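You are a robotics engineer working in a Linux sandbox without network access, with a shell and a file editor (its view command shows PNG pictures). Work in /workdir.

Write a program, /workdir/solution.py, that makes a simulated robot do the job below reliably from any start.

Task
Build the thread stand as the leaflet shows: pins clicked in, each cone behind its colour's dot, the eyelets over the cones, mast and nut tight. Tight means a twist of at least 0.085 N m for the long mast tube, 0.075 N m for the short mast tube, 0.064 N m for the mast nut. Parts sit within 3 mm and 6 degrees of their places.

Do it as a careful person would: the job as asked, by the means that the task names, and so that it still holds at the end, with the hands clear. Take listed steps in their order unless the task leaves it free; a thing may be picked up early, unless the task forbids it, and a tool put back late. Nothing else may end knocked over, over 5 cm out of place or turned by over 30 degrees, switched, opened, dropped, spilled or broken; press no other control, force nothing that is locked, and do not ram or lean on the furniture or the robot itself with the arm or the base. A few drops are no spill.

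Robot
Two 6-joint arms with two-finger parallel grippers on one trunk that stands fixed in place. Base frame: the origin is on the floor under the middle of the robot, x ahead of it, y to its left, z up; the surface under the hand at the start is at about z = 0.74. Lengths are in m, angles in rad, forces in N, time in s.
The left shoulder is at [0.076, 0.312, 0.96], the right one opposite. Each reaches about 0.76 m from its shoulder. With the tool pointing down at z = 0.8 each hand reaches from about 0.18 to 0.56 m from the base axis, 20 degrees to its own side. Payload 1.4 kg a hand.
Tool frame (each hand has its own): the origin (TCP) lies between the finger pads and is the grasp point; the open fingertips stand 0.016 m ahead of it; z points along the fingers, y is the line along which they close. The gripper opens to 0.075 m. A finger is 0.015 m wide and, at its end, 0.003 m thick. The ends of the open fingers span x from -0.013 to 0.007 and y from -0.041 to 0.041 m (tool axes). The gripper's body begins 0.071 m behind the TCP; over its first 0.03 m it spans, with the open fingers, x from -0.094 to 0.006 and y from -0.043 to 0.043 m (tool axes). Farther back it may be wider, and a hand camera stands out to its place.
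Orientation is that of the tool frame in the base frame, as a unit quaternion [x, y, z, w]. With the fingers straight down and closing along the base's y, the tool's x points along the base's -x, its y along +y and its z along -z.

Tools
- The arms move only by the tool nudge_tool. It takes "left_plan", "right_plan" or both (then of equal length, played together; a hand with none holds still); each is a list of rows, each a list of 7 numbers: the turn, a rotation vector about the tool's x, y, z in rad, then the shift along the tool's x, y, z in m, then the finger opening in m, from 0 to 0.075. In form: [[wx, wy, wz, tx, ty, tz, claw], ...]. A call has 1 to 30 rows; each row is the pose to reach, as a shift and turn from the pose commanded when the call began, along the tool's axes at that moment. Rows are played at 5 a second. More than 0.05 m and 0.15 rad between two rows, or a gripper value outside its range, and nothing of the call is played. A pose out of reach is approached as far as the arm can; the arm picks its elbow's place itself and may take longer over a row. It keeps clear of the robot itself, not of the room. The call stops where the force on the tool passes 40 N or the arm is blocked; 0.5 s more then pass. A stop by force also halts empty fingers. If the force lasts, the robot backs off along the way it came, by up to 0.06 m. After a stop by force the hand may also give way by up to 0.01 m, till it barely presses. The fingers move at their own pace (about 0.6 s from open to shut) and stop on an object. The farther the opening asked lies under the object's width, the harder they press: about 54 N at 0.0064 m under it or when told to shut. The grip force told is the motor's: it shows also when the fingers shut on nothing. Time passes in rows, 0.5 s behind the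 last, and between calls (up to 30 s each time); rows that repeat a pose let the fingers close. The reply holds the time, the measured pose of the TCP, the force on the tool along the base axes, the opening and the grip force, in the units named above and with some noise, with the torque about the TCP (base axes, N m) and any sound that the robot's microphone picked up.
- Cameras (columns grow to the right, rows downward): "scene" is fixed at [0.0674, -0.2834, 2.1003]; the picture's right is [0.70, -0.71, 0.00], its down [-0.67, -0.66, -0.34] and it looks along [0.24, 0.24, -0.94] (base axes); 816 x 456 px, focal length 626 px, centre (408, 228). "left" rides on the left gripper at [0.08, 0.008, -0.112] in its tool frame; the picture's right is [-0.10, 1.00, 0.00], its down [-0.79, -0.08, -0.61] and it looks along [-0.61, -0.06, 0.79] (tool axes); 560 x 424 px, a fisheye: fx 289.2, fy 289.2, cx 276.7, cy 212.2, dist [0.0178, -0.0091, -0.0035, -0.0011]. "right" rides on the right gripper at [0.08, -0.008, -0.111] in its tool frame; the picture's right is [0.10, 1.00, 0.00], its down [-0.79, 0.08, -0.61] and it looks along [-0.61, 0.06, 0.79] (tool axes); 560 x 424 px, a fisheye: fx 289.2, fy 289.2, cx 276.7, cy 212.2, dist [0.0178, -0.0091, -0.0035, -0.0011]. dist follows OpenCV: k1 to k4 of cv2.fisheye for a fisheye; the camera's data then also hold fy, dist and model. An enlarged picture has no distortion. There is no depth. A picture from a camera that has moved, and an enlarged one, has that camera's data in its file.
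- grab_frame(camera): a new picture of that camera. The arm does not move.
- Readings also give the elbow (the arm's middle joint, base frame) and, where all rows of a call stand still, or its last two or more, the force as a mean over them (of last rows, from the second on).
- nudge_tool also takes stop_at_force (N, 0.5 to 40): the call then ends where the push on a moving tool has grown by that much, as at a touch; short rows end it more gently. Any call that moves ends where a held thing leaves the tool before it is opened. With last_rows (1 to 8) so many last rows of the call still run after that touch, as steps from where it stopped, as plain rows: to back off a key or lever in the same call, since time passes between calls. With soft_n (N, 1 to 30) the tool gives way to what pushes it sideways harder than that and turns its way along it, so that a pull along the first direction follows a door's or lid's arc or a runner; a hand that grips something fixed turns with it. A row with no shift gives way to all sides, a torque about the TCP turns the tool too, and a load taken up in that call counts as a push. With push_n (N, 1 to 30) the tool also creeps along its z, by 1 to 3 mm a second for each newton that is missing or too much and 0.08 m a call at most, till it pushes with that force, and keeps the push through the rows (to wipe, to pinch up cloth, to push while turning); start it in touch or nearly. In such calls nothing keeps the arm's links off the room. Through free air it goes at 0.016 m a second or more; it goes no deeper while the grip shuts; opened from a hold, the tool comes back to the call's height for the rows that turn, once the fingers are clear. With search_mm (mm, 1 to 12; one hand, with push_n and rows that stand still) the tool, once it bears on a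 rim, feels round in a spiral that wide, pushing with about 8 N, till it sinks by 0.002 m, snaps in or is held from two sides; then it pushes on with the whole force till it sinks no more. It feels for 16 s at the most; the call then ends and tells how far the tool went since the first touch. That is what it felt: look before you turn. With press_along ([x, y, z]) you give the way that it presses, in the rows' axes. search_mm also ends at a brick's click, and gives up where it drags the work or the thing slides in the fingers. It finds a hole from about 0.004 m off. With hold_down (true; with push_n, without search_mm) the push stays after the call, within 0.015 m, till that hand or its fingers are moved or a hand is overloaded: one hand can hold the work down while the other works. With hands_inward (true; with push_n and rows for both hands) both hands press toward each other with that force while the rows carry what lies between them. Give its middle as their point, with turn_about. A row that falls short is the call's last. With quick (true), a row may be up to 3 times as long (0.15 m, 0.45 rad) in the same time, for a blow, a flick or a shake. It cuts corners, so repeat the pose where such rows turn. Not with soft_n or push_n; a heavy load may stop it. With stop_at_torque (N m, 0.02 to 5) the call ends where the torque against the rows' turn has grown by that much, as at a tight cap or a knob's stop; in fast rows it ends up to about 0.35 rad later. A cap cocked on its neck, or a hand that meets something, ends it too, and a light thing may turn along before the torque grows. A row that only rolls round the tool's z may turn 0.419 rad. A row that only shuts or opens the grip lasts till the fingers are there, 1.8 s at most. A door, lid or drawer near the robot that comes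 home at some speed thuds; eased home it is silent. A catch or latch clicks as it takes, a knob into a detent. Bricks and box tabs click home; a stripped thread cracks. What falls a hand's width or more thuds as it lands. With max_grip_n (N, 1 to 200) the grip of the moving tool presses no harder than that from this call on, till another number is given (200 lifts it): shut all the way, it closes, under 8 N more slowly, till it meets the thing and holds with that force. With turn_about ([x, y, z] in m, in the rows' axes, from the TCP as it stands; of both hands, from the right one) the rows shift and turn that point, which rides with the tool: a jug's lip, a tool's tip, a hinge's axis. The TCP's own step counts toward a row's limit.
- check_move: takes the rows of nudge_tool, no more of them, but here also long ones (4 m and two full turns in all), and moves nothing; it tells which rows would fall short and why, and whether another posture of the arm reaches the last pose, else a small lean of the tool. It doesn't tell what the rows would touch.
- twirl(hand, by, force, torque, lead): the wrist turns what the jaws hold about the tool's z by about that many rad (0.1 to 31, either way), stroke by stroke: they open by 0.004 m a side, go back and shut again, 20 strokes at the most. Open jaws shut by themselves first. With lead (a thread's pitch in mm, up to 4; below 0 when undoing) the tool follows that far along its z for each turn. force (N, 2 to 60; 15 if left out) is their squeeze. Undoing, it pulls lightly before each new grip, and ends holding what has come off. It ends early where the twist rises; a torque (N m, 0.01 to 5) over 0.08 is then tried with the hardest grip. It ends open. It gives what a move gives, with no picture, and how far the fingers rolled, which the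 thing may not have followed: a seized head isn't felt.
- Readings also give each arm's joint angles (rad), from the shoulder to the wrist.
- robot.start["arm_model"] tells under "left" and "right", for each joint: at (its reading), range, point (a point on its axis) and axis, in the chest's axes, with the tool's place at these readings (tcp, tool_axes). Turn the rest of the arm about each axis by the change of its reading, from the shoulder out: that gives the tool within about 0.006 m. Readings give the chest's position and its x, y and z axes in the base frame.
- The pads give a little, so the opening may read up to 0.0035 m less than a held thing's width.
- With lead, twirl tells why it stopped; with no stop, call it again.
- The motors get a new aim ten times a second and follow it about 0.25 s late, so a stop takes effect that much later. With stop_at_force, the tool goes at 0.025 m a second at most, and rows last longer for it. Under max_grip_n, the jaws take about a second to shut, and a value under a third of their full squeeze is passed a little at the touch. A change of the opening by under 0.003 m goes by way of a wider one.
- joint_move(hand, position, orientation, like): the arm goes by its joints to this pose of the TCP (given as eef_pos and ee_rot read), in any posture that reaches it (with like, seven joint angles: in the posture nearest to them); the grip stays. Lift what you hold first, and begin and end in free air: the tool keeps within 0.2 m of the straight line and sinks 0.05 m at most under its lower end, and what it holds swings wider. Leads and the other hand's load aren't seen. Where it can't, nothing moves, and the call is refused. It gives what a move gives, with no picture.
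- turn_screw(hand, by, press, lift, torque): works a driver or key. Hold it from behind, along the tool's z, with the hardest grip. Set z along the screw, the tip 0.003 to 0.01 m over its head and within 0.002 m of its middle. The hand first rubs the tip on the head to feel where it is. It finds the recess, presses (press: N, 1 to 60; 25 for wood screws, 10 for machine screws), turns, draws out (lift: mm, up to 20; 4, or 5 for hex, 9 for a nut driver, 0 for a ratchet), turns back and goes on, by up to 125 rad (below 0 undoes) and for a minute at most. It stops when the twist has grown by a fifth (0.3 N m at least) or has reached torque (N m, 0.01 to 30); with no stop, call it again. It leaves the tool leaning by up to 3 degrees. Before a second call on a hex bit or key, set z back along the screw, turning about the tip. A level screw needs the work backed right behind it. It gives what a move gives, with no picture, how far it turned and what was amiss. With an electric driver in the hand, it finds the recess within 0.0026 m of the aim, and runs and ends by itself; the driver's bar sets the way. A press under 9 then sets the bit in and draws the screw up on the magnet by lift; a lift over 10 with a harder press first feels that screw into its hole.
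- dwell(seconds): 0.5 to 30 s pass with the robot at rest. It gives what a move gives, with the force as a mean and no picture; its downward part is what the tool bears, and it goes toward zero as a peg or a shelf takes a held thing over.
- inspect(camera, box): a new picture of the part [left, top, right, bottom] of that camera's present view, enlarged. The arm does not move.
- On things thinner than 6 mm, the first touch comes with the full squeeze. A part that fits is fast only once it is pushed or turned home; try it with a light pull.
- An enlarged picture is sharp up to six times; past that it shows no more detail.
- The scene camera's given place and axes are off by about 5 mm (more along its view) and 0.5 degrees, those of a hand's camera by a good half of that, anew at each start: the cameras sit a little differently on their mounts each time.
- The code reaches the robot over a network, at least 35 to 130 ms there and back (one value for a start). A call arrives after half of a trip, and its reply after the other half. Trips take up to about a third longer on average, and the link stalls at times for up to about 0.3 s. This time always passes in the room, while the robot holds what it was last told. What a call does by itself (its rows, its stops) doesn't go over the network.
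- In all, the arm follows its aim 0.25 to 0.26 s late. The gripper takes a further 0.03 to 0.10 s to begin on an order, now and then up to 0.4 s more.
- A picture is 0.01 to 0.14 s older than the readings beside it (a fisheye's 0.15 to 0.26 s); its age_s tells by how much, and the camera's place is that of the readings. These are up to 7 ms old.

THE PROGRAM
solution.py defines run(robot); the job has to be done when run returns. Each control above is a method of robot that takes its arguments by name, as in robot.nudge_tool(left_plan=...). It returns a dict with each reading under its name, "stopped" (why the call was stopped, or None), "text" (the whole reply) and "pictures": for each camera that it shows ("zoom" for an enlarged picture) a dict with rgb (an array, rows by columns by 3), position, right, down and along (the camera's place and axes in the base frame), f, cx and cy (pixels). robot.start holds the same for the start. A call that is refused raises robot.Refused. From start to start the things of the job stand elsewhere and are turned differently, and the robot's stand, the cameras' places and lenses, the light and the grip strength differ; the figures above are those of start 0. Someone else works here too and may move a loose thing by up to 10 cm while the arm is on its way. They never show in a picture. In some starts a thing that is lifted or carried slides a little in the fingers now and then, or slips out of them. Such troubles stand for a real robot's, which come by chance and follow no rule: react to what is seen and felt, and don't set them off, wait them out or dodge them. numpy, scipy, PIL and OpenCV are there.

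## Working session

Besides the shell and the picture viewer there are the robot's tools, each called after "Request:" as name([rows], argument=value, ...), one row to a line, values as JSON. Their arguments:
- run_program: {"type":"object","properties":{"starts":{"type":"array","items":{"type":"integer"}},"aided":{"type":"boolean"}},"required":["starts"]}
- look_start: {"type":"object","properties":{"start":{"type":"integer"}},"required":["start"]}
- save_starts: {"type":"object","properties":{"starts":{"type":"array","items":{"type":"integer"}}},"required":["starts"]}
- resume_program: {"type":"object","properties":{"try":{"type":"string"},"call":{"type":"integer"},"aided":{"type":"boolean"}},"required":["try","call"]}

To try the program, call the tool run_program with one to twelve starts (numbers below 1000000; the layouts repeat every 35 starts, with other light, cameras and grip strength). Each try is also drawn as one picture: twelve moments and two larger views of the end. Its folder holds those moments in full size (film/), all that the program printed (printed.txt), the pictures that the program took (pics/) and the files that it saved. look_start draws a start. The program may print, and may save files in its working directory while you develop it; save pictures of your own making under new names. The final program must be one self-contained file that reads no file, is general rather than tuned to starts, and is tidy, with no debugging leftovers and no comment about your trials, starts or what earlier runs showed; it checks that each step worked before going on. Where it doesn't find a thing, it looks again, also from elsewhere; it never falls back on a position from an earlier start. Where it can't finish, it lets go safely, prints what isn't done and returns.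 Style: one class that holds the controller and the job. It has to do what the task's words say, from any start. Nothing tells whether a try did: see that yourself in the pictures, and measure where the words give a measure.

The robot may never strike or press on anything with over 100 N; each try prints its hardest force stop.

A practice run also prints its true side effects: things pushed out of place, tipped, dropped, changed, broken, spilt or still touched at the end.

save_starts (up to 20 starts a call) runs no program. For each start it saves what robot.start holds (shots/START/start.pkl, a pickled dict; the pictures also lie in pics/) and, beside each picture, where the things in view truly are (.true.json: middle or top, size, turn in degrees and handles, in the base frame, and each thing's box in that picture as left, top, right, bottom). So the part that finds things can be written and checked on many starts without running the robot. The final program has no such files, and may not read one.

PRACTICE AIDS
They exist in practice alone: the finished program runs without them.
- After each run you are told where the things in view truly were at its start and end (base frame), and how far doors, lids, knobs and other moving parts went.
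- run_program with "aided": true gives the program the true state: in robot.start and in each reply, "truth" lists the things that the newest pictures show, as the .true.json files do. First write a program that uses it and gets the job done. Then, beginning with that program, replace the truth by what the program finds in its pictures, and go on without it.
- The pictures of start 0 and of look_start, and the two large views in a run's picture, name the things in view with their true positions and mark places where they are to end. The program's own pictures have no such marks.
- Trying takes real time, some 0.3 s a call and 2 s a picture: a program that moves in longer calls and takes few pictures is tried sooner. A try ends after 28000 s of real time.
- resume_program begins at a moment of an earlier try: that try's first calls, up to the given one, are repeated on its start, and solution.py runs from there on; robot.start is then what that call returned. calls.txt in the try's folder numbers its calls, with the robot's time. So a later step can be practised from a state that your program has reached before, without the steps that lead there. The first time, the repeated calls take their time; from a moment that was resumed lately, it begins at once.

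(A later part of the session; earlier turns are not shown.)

```bash
cd /workdir; ls runs | tail -8; for d in runs/032_*; do echo == $d; cat $d/printed.txt | head -20; grep -c . $d/calls.txt; grep -iE "thud|slip|left the tool|crack" $d/calls.txt | head; done; cmp solution.py final.py && echo same
```

```text
031_start431
031_start436
031_start443
031_start450
032_start457
032_start464
032_start471
032_start478
== runs/032_start457
1031
== runs/032_start464
1079
== runs/032_start471
1091
== runs/032_start478
982
same
```

```bash
cd /workdir; ls runs/032_start457; head -5 runs/032_start457/calls.txt; grep -iE "click|snap|sound|heard" runs/032_start457/calls.txt | head -20
```

```text
calls.txt
film
film.png
pics
printed.txt
solution.py
1 2.0 s nudge_tool
2 3.6 s nudge_tool
3 3.8 s grab_frame
4 7.9 s nudge_tool
5 8.0 s grab_frame
```

```bash
cd /workdir; wc src/*; cat dev.py
```

```text
   218   1203   9357 src/a_geom.py
   111    750   5560 src/b_marks.py
   303   2276  17604 src/c_shapes.py
   376   2905  23261 src/d_finding.py
    99    896   6083 src/e_kit.py
   606   3931  35175 src/m_class.py
   144   1224  10635 src/n_plan.py
   419   2840  25478 src/o_job.py
  2276  16025 133153 total
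import pickle,time,sys,traceback,copy
import numpy as np
from core import *
import core
np.set_printoptions(precision=4,suppress=True,linewidth=200)
KIND={'cone holder':'holder','overlock cone':'cone','thread guide arm':'arm','spool pin':'pin','long mast tube':'long tube','short mast tube':'short tube','mast nut':'nut'}
def mm(v): return np.round(np.asarray(v)*1000,1)
def slim(v):
    d={k:x for k,x in v.__dict__.items() if k not in('maps','rgb','free','past_hand')}; d['whole']=hasattr(v,'free')
    return d
def logged(cls):
    class Dev(cls):
        def __init__(s,robot,resume=None):
            s.log=[]; s.shots=[]; s.calls=0; s.truth=[]
            if resume:
                s.__dict__.update(pickle.load(open('/workdir/runs/'+resume+'.pkl','rb'))); s.robot=robot
                if 'left_eef_pos' in robot.start: s.reply=robot.start
                for k,a in s.arms.items():
                    if max(np.divide(apart(a.aim,s.read(k)),(0.008,0.08)))>1: print('resync',k,apart(a.aim,s.read(k))); a.aim=s.read(k)
            else:
                super().__init__(robot); s.start0={k:v for k,v in robot.start.items()}
                lt=[t for t in robot.start.get('truth',[]) if t['name']=='long mast tube']
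                s.O=np.array([lt[0]['centre'][0]-0.045,lt[0]['centre'][1]+0.18,0.769]) if lt else None
        def call(s,name,**a):
            r=super().call(name,**a); s.calls+=1; s.log.append((name,a,{k:v for k,v in r.items() if k!='pictures'}))
            if r.get('truth'): s.truth=r['truth']
            if r.get('stopped') and 'torque grew' not in r['stopped']: print('   !! call',s.calls,'t',r.get('t'),r['stopped'][:200])
            for l in r['text'].split('\n'):
                if 'out of reach' in l: print('   !! call',s.calls,l[:220])
            if r.get('heard'): print('   heard',r['heard'],'call',s.calls)
            return r
        def take(s,side,box=None):
            v=super().take(side,box); v.n=s.calls; v.truth=s.truth
            v.state=copy.deepcopy(dict(parts=s.parts,plate=s.plate,held={k:[i for i,p in enumerate(s.parts) if p is a.held] for k,a in s.arms.items()})); v.reply={k:x for k,x in s.reply.items() if k not in('pictures','text','truth')}
            s.shots.append(slim(v)); return v
        def tr(s,part,frame):
            c=[t for t in s.truth if KIND.get(t['name'])==part.kind]
            if not c or s.O is None: return ''
            m=carry(frame,SHAPES[part.kind].middle); t=min(c,key=lambda t:np.linalg.norm(np.array(t['centre'])-s.O-m))
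            return 'TRUE %s tilt %d yaw %d'%(mm(np.array(t['centre'])-s.O-m),t['tilt'],t['yaw'])
        PEEK=False
        def peek(s,side,part):
            if s.PEEK:
                F=s.frame_of(part); s.sight(side,part,F,[F[:3,3]-0.012*UP]); print('   peek',s.calls,mm(carry(F,SHAPES[part.kind].middle)),s.tr(part,F))
        def cheat_stock(s):
            views=[]
            for side in SIDES: s.park(OTHER[side]); views+=s.calibrate(side)
            s.find_trunk(); s.first_views=views=s.survey(table_cells(0.04),views,times=3,learn=True); edge=find_leaflet(views)
            if edge is not None: s.leaflet=carry(edge,LEAFLET/1000)
            import fake
            s.T=s.start0['truth']; roots={k:a.root for k,a in s.arms.items()}; lf=s.leaflet
            s.T=max([s.start0['truth']]+[v['truth'] for v in s.shots],key=len); fake.stock(s,0,0); s.leaflet=lf
            for k,a in s.arms.items(): a.root=roots[k]
        def stocked(s):
            print('STOCK t',s.reply['t'],'cpu',round(time.process_time()),'leaflet',mm(s.leaflet[:2,:2]).tolist())
            for p in s.parts[1:]: print('   ',p.kind,p.colour or '',mm(p.frame[:3,3]),p.frame[:3,2].round(2),s.tr(p,p.frame))
            s.checkpoint('e0')
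        def checkpoint(s,name):
            for a in s.arms.values(): a.masks.clear()
            pickle.dump({k:v for k,v in s.__dict__.items() if k not in('robot','log','shots','travel','first_views')},open(name+'.pkl','wb')); print('CHECKPOINT',name,'call',s.calls,'t',s.reply['t'],'cpu',round(time.process_time()))
        def dump(s):
            pickle.dump(dict(base=s.base,start=s.start0,log=s.log,views=s.shots,parts=s.parts,arms={k:{a:b for a,b in v.__dict__.items() if a not in('lens','masks')} for k,v in s.arms.items()}),open('log.pkl','wb'))
    return Dev
def session(robot,fn,resume=None):
    b=logged(ThreadStandBuilder)(robot,resume)
    f=open('out.txt','w',buffering=1); sys.stdout=f
    try: fn(b)
    except Exception: traceback.print_exc(file=f)
    finally: b.dump(); f.close(); sys.stdout=sys.__stdout__

def toss(b,side,way,k):
    "plays a way with the fingers opening from row k on"
    arm=b.arms[side]; rows=[]
    for ends in itertools.pairwise([arm.aim,*b.commands(side,way)]):
        (distance, angle), swing = apart(*ends), np.ptp(backward(arm.links, np.array(ends))[0][:, :4], axis=0).max()
        count = max(1, int(np.ceil(max(distance / 0.049, angle / 0.147, min(swing, 1) / 0.2))))
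        rows.extend(between(*ends, np.arange(1, count + 1) / count))
    rows=rows[:18]; k=min(k,len(rows)-1); plan=b.rows(side,rows,0.0); plan[k:,6]=HANDLING[arm.held.kind].opening+0.01
    b.call('nudge_tool',**{side+'_plan':plan.tolist()}); arm.aim=b.read(side); arm.opening=plan[-1,6]; return len(rows),k
def drop_data(b,seed,kinds):
    b.cheat_stock(); rnd=np.random.default_rng(seed); dropped=[]
    for e in [ERRANDS[k] for k in kinds]:
        try:
            plan=b.plan(e); side,part=plan.side,plan.part
            b.find_again=lambda *a:None
            if not b.pick_up(plan): continue
            g=b.spun_grasps(part); ef=b.seat_efforts(side,part,e,g[None])[0][0]; goal=shifted(e.seat,(e.depth+HOVER)*UP)@g[ef.argmin()]
            way=b.way_to(side,goal,0.02) or [shifted(b.aim(side),0.05*UP)]
            r=toss(b,side,way,int(rnd.integers(0,9))); print('drop',e.name,r); b.arms[side].held=None; part.frame=None; dropped.append(part)
            b.park(side,OPEN)
        except RuntimeError as x: print('fail',x)
    b.searching=True; print('SURVEY from view',len(b.shots)); views=b.survey(table_cells(0.04),times=4); print('SURVEY to view',len(b.shots))
    T={}
    for v in views:
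        for t in v.truth:
            if t['name'] in KIND: T[(t['name'],tuple(np.round(t['centre'],2)))]=t
    for t in T.values():
        c=np.array(t['centre'])-b.O; k=KIND[t['name']]
        if all(np.linalg.norm(carry(F,sh.middle)-c)>0.012 for sh,F in b.known()):
            print('LOST',k,mm(c),t['tilt'],t['yaw'],'view',len(b.shots)); eyes=[]; sides=SIDES
            if c[2]<-0.1: continue
            for _ in range(3):
                side=b.look_at(sides,c+circle(4,0.03),(),eyes)
                if side: sides=[side]; eyes.append(b.take(side).pose[:3,3]); b.zoom(side,c+circle(8,0.065))

def with_drops(b,seed,order,drops,stock=True):
    "does some errands; in those of drops the part is let fall during its first travel"
    if stock: b.cheat_stock(); b.checkpoint('e0')
    rnd=np.random.default_rng(seed); travel=b.travel; todo=set(); cur=[None]
    def dropping(side,goal,opening=None):
        if b.arms[side].held is not None and cur[0] in todo:
            way=b.way_to(side,goal,b.gap(side))
            if way:
                todo.discard(cur[0]); r=toss(b,side,way,int(rnd.integers(2,7))); print('DROP',r,'call',b.calls)
                b.play(side,[b.aim(side)]*2,0.0); b.slipped=True; return False
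        return travel(side,goal,opening)
    b.travel=dropping; todo.update(drops)
    for k in order:
        cur[0]=k
        try: b.fit_part(ERRANDS[k]); print('DONE',ERRANDS[k].name)
        except RuntimeError as x:
            print('Stopped',x); b.withdraw(); b.searching=False
            for p in b.missing(): b.parts.remove(p) if False else None
            b.parts=[p for p in b.parts if p.frame is not None]
        b.checkpoint('d%d'%k)
    b.withdraw()
def ticket():
    import os
    os.makedirs('/tmp/tickets',exist_ok=True)
    for k in range(1000):
        try: os.mkdir('/tmp/tickets/%d'%k); return k
        except FileExistsError: pass
```

View /workdir/runs/032_start457/film.png

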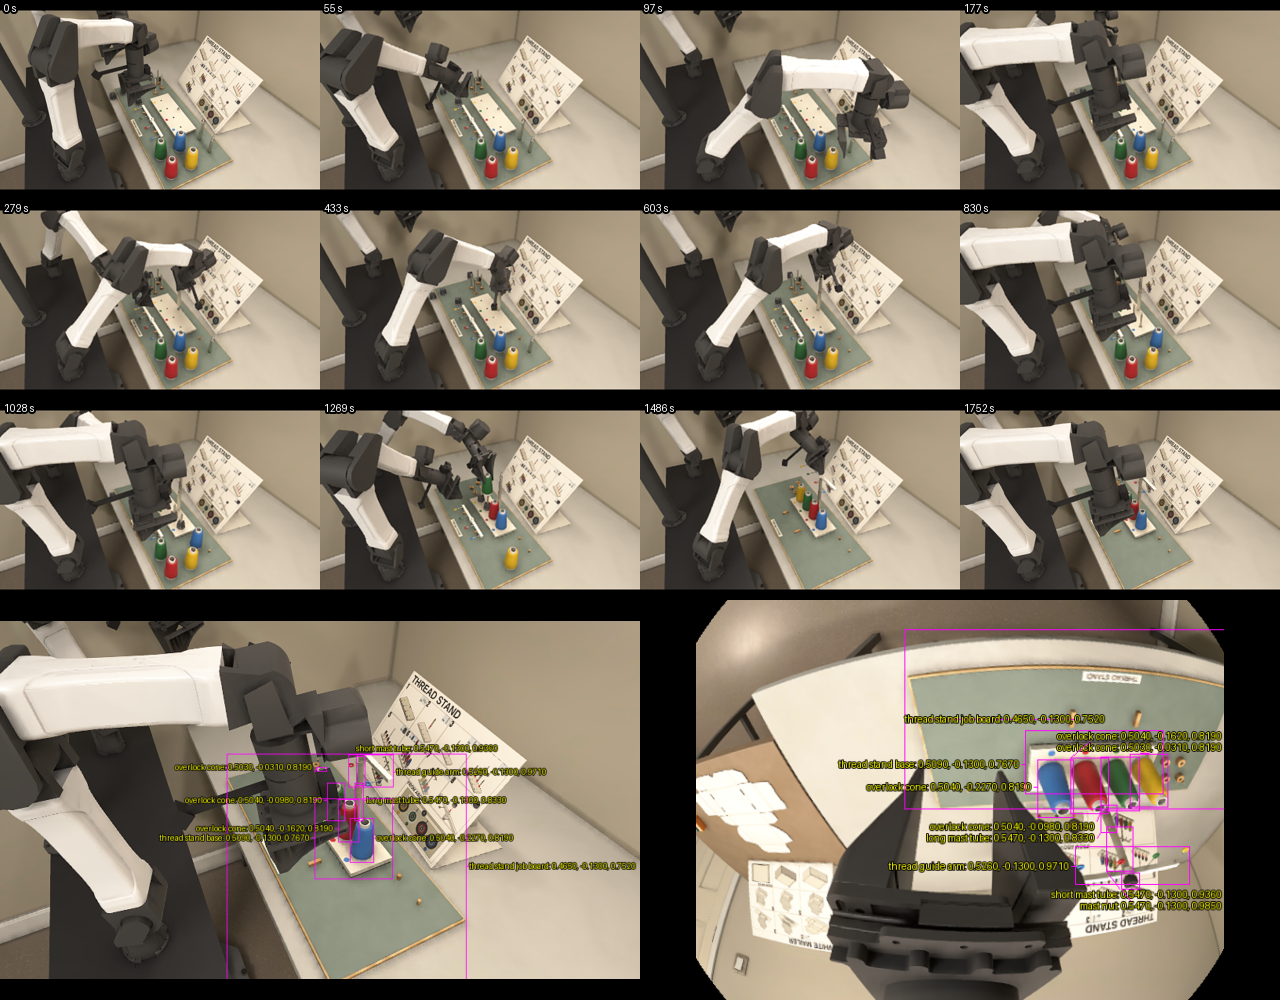

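```bash
cd /workdir; cat src/e_kit.py src/n_plan.py
```

```text
# ---------------------------------------------------------------- the kit

KIT = [('cone', colour) for colour in COLOURS] + [(kind, None) for kind in 4 * ['holder'] + ['nut', 'arm', 'long tube', 'short tube'] + 4 * ['pin']]
HOVER, STAND_OFF, LIFT, REST_DEPTH = 0.02, 0.05, 0.035, 0.014
PECKS = np.vstack([np.zeros(3), circle(6, 0.0018), circle(12, 0.0035)])
SURE, LIKELY, FAINT = 0.6, 0.5, 0.3
TRIES, CRAMPED = 16, 30
TIGHT, STROKE_STEP = 0.13, 7.5 * DEG
LEANS = (-60, -45, -25, 0, 15, 30, 38, 45, 52, 60, 67, 75, 90, 112, 135)
STEEP_LEANS = (-128, -125, -112, -90, -75, -60, -45, 45, 60, 75, 90, 112, 128)


def holds(places, leans=LEANS):
    """Ways to pinch a part, the best place first. A place is a height on it and how far ahead of the pads' middle that lies (mm)."""
    return [(height, ahead, lean, 0.6 * rank) for rank, (height, ahead) in enumerate(places) for lean in leans]


def nips(heights, bite):
    """Ways to pinch a rod that lies on the ground, with the fingers' foremost corner only so far (mm) past its axis."""
    return [(height, 16 - (bite - 7 * abs(np.cos(lean * DEG))) / abs(np.sin(lean * DEG)), lean, 1 + 0.3 * rank)
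            for rank, height in enumerate(heights) for lean in (-120, -90, -75, -60, -45, 58, 66, 75, 90, 112, 135)]


def grips_of(ways, opening, headings=range(0, 360, 10)):
    """Tool poses in a part's frame, a row for each way to pinch it and a column for each heading, and what each row costs."""
    height, ahead, lean, cost = (np.array(ways) * [0.001, 0.001, DEG, 1]).T[..., None]
    grasps = pose(height[..., None] * UP, leaning(np.array(headings) * DEG, lean)) @ pose(-ahead[..., None] * UP)
    return Record(grasps=grasps, costs=cost + np.abs(lean - 0.75), opening=opening / 1000)


def handling(usual, spare, width, openings, squeeze, stands=False, early=(0,), rests=(), headings=range(0, 360, 10), thread=None):
    """How a kind of part is handled; lengths in mm, forces in N.
    usual, spare: the ways to pinch it, and more for when it has fallen; width: what the fingers then span;
    openings: how far they open for it, as a rule and where it is tight.
    stands: whether it may be stood on the table. early: how far above its seat it may be let go.
    rests: where blocks stand under it on the board."""
    grips = [grips_of(ways, opening, headings) for ways, opening in zip((usual, usual + spare), openings)]
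    return Record(grips=grips, hold=np.array(usual[0][:2]) / 1000, width=width / 1000, opening=grips[0].opening, squeeze=squeeze,
                  stands=stands, early=np.array(early) / 1000, rests=np.array(rests) / 1000, thread=thread)


def thread(run, turns, squeeze):
    """run: how far (mm) a part is drawn in by its thread, in about so many turns. The squeeze (N) limits the twist
    that it is given; the mast is made tighter than the nut, lest the nut turn it."""
    return Record(run=run / 1000, turns=turns, squeeze=squeeze)


HANDLING = {
    'cone': handling(holds([(78, 0)]), holds([(60, 0), (45, 6), (78, 8)], STEEP_LEANS), 39, (58, 55), 30, stands=True),
    'holder': handling(holds([(21, 4), (25, 9)]), holds([(14, 8)], STEEP_LEANS), 33, (54, 47), 30, stands=True, early=(0, 15, 30)),
    'nut': handling(holds([(14, 8), (10, 12)]), holds([(7, 11), (4, 13)], STEEP_LEANS), 24, (40, 33), 25, stands=True, thread=thread(6, 6.3, 24)),
    'arm': handling(holds([(11, 8)], (0, 15, 30, 38, 45, 49, 52, 54)), holds([(11, 11)], (-30, -15, 0, 15, 30, 45)), 18, (36, 28), 40,
                    rests=[(0, -70), (0, 70)], headings=(77, 83, 90, 97, 103, 257, 263, 270, 277, 283)),
    'pin': handling(holds([(80, 0), (84, 12)]), nips((72, 84, 60, 48, 36, 24), 4), 8, (30, 18), 200, rests=[(0, 0)]),
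    'long tube': handling(holds([(100, 0), (90, 10)]), nips((80, 100, 60, 40, 22, 8), 7.5), 17, (40, 26), 200, rests=[(0, 0)], thread=thread(4, 3, 46)),
    'short tube': handling(holds([(68, 0), (64, 10)]), nips((55, 72, 40, 24, 8), 6.5), 14, (36, 23), 200, rests=[(0, 0)], thread=thread(4, 3, 50)),
}
PINCHES = grips_of(holds([(0, 5), (0, 9)], range(-133, 134, 4)), 0).grasps


def errand(kind, place, depth, guide, colour=None):
    """A step of the leaflet: a part goes to a place, depth (mm) below the mouth where it meets its guide (None: a hole)."""
    return Record(kind=kind, colour=colour, seat=pose(place), depth=depth / 1000, guide=guide, name=' '.join(filter(None, (colour, kind))))


ERRANDS = ([errand('long tube', STUD, 14, 'stud'), errand('short tube', STUD + 0.115 * UP, 12, 'long tube')]
           + [errand('pin', hole - 0.011 * UP, 11, None) for hole in HOLES[::-1]]
           + [errand('holder', hole + 0.003 * UP, 83, 'pin') for hole in HOLES[::-1]]
           + [errand('cone', hole, 86, 'holder', colour) for hole, colour in zip(HOLES[::-1], COLOURS[::-1])]
           + [errand('arm', STUD + 0.195 * UP, 24, 'short tube'), errand('nut', STUD + 0.209 * UP, 10, 'short tube')])


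def lies(frame):
    return abs(frame[2, 2]) < 0.5


def sways(part, frame, size):
    """The ways in which a part may be turned from a pose, as far as they show."""
    return tilts(size, size, 2 * size * (part.kind == 'arm' or lies(frame)))


def fit_closely(part, guesses, sights):
    """The best fit of a part's outline from some guesses at its pose. A nut looks much the same either way up, so both are tried."""
    shape = SHAPES[part.kind]

    def fit(guess):
        return fit_views(shape, guess, sights, slides(0.0025, 0.0025, 0.002) + sways(part, guess, 0.02 if abs(guess[2, 2]) > 0.99 else 0.05))

    best = max(map(fit, guesses), key=lambda one: one.share + 0.02 * one.frame[2, 2])
    other = fit(upended(shape, best.frame)) if part.kind == 'nut' else best
    return max(best, other, key=lambda one: one.share + 0.02 * one.frame[2, 2])


def levelled(frame):
    """A round part's frame turned about its own axis until its y is level."""
    across = unit(np.cross(UP, frame[:3, 2])) if abs(frame[2, 2]) < 0.99 else unit(np.cross(frame[:3, 2], [1, 0, 0]))
    return pose(frame[:3, 3], np.stack([np.cross(across, frame[:3, 2]), across, frame[:3, 2]], axis=1))

    # ------------------------------------------------------------ choosing grips

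    def efforts(self, side, part, tools, gap, rise, twist=None):
        """How tight it gets, at the joints' limits, near other things and for the camera's view past the trunk, to come to
        tool poses along the fingers or from above, and to twist there about a point. Over CRAMPED where the fingers may brush
        something; infinite where it cannot be done, or where the same row holds a better pose."""
        paths = [tools, tools @ pose(-STAND_OFF * UP), shifted(tools, rise * UP), tools @ pose(-STAND_OFF / 2 * UP), shifted(tools, rise / 2 * UP)]
        paths = np.stack(paths + [swung(tools, twist, -angle) for angle in (0.4, 0.8) if twist is not None], axis=-3)
        room, askew = self.joints_for(side, paths)[1].min(axis=-1), np.abs(tools[..., 2, 1])
        across = np.logaddexp(0, 10 * (0.05 - SIGN[side] * carry(tools, -0.2 * UP)[..., 1]))
        sight = np.outer(np.linspace(0.2, 0.8, 9), self.arms[side].eye[:3, 3] - STAND_OFF * UP)
        hidden = 0.02 / outside(self.trunk(side)[:1], carry(tools, sight)).min(axis=-1).clip(0.004, 0.02) - 1
        least = np.where((room > 0.03) & (askew < 0.35), 0.05 / np.clip(room, 0.03, 0.5) + askew + 0.3 * across + hidden, np.inf)
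        for barred in self.arms[side].barred:
            least[np.abs((tools - barred) * [1, 1, 1, 12]).max(axis=(-2, -1)) < 0.2] = np.inf
        around, efforts = self.surroundings(side, [part], alone=True), np.full(room.shape, np.inf)
        rows = np.arange(len(least))
        for best in np.argsort(least, axis=1).T:
            worth = least[rows, best] + 0.6 < (np.inf if part.kind == 'arm' else efforts.min(axis=1))
            row, column, clear = rows[worth], best[worth], np.full(worth.sum(), 0.02)
            for step in range(paths.shape[2]):
                if (clear > 0).any():
                    live = clear > 0
                    clear[live] = np.minimum(clear[live], self.clearance(side, paths[row[live], column[live], step], gap, around))
            crowding = np.select([clear > 0.003, clear > 0], [0.008 / clear.clip(0.003), CRAMPED + 12 - 3000 * clear], np.inf)
            efforts[row, column] = least[row, column] + crowding
        return efforts

    def seat_efforts(self, side, part, errand, grasps):
        """The efforts of bringing a part to its seat with each of some grasps, and how far above the seat to let go."""
        handling, seat = HANDLING[part.kind], self.plate @ errand.seat
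        efforts = np.array([40 * early + self.efforts(side, part, shifted(seat, early * UP) @ grasps, handling.opening,
                                                      errand.depth + HOVER - early, seat[:3, 3] if handling.thread else None) for early in handling.early])
        return np.where(efforts < CRAMPED, efforts, np.inf).min(axis=0), handling.early[efforts.argmin(axis=0)]

    def picks(self, part, frame, grips):
        """For each hand and each of some grips: the tool's pose and the effort of taking a part up from a pose, or of putting it there."""
        tools = (frame if part.kind == 'arm' else levelled(frame)) @ grips.grasps
        return Record(part=part, grips=grips, tools=tools, efforts=np.array([self.efforts(side, part, tools, grips.opening, LIFT) for side in SIDES]))

    def best_pick(self, picks, then):
        """The hand and the grasp that best serve both to take a part up and for what follows."""
        total = picks.efforts + (then if picks.part.kind == 'arm' else then.min(axis=-1, keepdims=True)) + picks.grips.costs
        hand, row, column = np.unravel_index(total.argmin(), total.shape)
        return Record(part=picks.part, side=SIDES[hand], tool=picks.tools[row, column], grasp=picks.grips.grasps[row, column],
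                      opening=picks.grips.opening, effort=total.min(), stages=[], rough=False)

    def resting_places(self, part, axes=None):
        """Poses in which a part can be put down: in its own rest, or on free, level ground (there with given axes, if any)."""
        shape, cells = SHAPES[part.kind], table_cells(0.015)
        if part.home is not None:
            yield part.home
        things = np.vstack([carry(frame, other.cloud) for other, frame in self.known([part])] + self.fixtures)
        room = np.minimum(cdist(cells[:, :2], things[:, :2]).min(axis=1), np.minimum(cells[:, 0] + 0.19, 0.1 - cells[:, 0]))
        room = np.minimum(room, outside(self.trunk('left'), cells + 0.05 * UP) - 0.06)
        votes = (np.minimum(room, 0.07) - 0.08 * np.abs(cells[:, 1])) * (room > 0.025)
        lying = list(circle(8, np.cos(shape.taper)) - np.sin(shape.taper) * UP) if part.kind != 'arm' else []
        for axis, k in itertools.product(axes or [UP] * HANDLING[part.kind].stands + lying, peaks(cells, votes, 0.07, 0, 7)):
            frame = resting(shape, cells[k], axis)
            if cdist(carry(frame, shape.cloud)[:, :2], things[:, :2]).min() > 0.012:
                yield frame

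    def plan_regrip(self, picks, seating):
        """How to take a part up and where to put it down, so that it can then be gripped for its seat."""
        best = Record(effort=np.inf)
        for count, stage in enumerate(self.resting_places(picks.part) if picks.efforts.min() < np.inf else ()):
            staging = self.picks(picks.part, stage, picks.grips)
            plan = self.best_pick(picks, staging.efforts)
            plan.effort += self.best_pick(staging, seating).effort
            if plan.effort < best.effort:
                best, plan.stages = plan, [stage]
            if best.effort < picks.efforts.min() + 3.5 + 0.3 * count:
                break
        return best

    def plan_fetch(self, picks, seating):
        """How to pinch a stubby part just to get it out into the open: round its middle, or where it lies, squarely by its foot."""
        part, frame, middle = picks.part, picks.part.frame, SHAPES[picks.part.kind].middle
        tools = (levelled(frame) @ pose(middle / 2) if lies(frame) else pose(carry(frame, middle))) @ PINCHES
        opening = HANDLING[part.kind].opening
        efforts = np.array([self.efforts(side, part, tools, opening, LIFT) for side in SIDES]) + 0.5 * (1 + tools[..., 2, 2]) * lies(frame)
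        hand, row, column = np.unravel_index(efforts.argmin(), efforts.shape)
        stages = [stage for stage in self.resting_places(part, None if lies(frame) else [frame[:3, 2]]) if lies(stage) == lies(frame)]
        stages.sort(key=lambda stage: self.best_pick(self.picks(part, stage, picks.grips), seating).effort)
        return Record(part=part, side=SIDES[hand], tool=tools[row, column], grasp=inverse(frame) @ tools[row, column],
                      opening=opening, effort=efforts.min(), stages=stages, rough=True)

    def plans_to_make_room(self, part):
        """Ways to put aside the loose cones and holders that stand close round a part, the nearest first."""
        def distance(frame):
            return np.linalg.norm(frame[:2, 3] - carry(part.frame, SHAPES[part.kind].middle)[:2])

        for other in sorted(self.loose(), key=lambda other: distance(other.frame)):
            if other is not part and distance(other.frame) < 0.12:
                picks = self.picks(other, other.frame, HANDLING[other.kind].grips[0])
                for stage in (stage for stage in self.resting_places(other, [UP]) if distance(stage) > 0.15):
                    plan = self.best_pick(picks, self.picks(other, stage, picks.grips).efforts)
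                    plan.stages = [stage]
                    yield plan

    def plans(self, parts, errand):
        """Ways to get one of some like parts to its seat, the simplest first: straight there, by way of another grip,
        fetched out into the open first, or after making room."""
        for grips in HANDLING[errand.kind].grips:
            seating = np.array([self.seat_efforts(side, parts[0], errand, grips.grasps)[0] for side in SIDES])
            options = [self.picks(part, part.frame, grips) for part in parts]
            yield min((self.best_pick(picks, seating) for picks in options), key=lambda plan: plan.effort)
            yield from (self.plan_regrip(picks, seating) for picks in options)
        yield from (self.plan_fetch(picks, seating) for picks in options if errand.kind in ('holder', 'nut'))
        yield from self.plans_to_make_room(parts[0])

    def plan(self, errand):
        """Which part to take for a step of the leaflet, and how. One that has fallen onto the plate goes first."""
        parts = self.at_hand(errand)
        in_the_way = [part for part in parts if ground_at(carry(part.frame, SHAPES[part.kind].cloud)).max() == 0]
        best = Record(effort=np.inf)
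        for plan in itertools.chain(self.plans(in_the_way, errand) if in_the_way else (), self.plans(parts, errand)):
            best = plan if plan.effort < best.effort else best
            if best.effort < CRAMPED:
                break
        if best.effort == np.inf:
            raise RuntimeError('no grip reaches the %s and its seat' % errand.name)
        return best

    def plan_strokes(self, part):
        """The hand, and its poses about a threaded part's axis, for the longest strokes that there is room for."""
        handling, headings, best = HANDLING[part.kind], np.arange(24, -25, -1) * STROKE_STEP, Record(merit=0)
        height, ahead = handling.hold
        for side, lean in itertools.product(SIDES, np.array([45, 35, 25, 52]) * DEG):
            around = self.surroundings(side, [part], alone=True)
            grasps = pose((height + 0.0005) * UP, leaning(headings, lean)) @ pose(-ahead * UP)
            tools = pose(self.frame_of(part)[:3, 3]) @ np.array([grasps, grasps @ pose(-0.035 * UP)])
            q, room = self.joints_for(side, tools)
            room = np.minimum(room.clip(max=0.15), 14 * self.clearance(side, tools.reshape(-1, 4, 4), handling.opening, around).reshape(2, -1))
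            swings = np.abs(np.diff(q[0, :, :4], axis=0)).max(axis=1).clip(0.13)
            for first, last in itertools.combinations(np.flatnonzero(room.min(axis=0) > 0.04), 2):
                least, ends = room[0, first:last + 1].min(), headings[[first, last]]
                merit = 1 + np.ptp(ends) + 5 * (least - swings[first:last].max()) - 0.6 * abs(lean - 45 * DEG) - 0.1 * SIGN[side] * ends.sum()
                if least > 0.04 and 5 < last - first < 18 and merit > best.merit:
                    best = Record(merit=merit, side=side, grasps=grasps[first:last + 1])
        if not best.merit:
            raise RuntimeError('there is no room to turn the %s' % part.kind)
        return best
```

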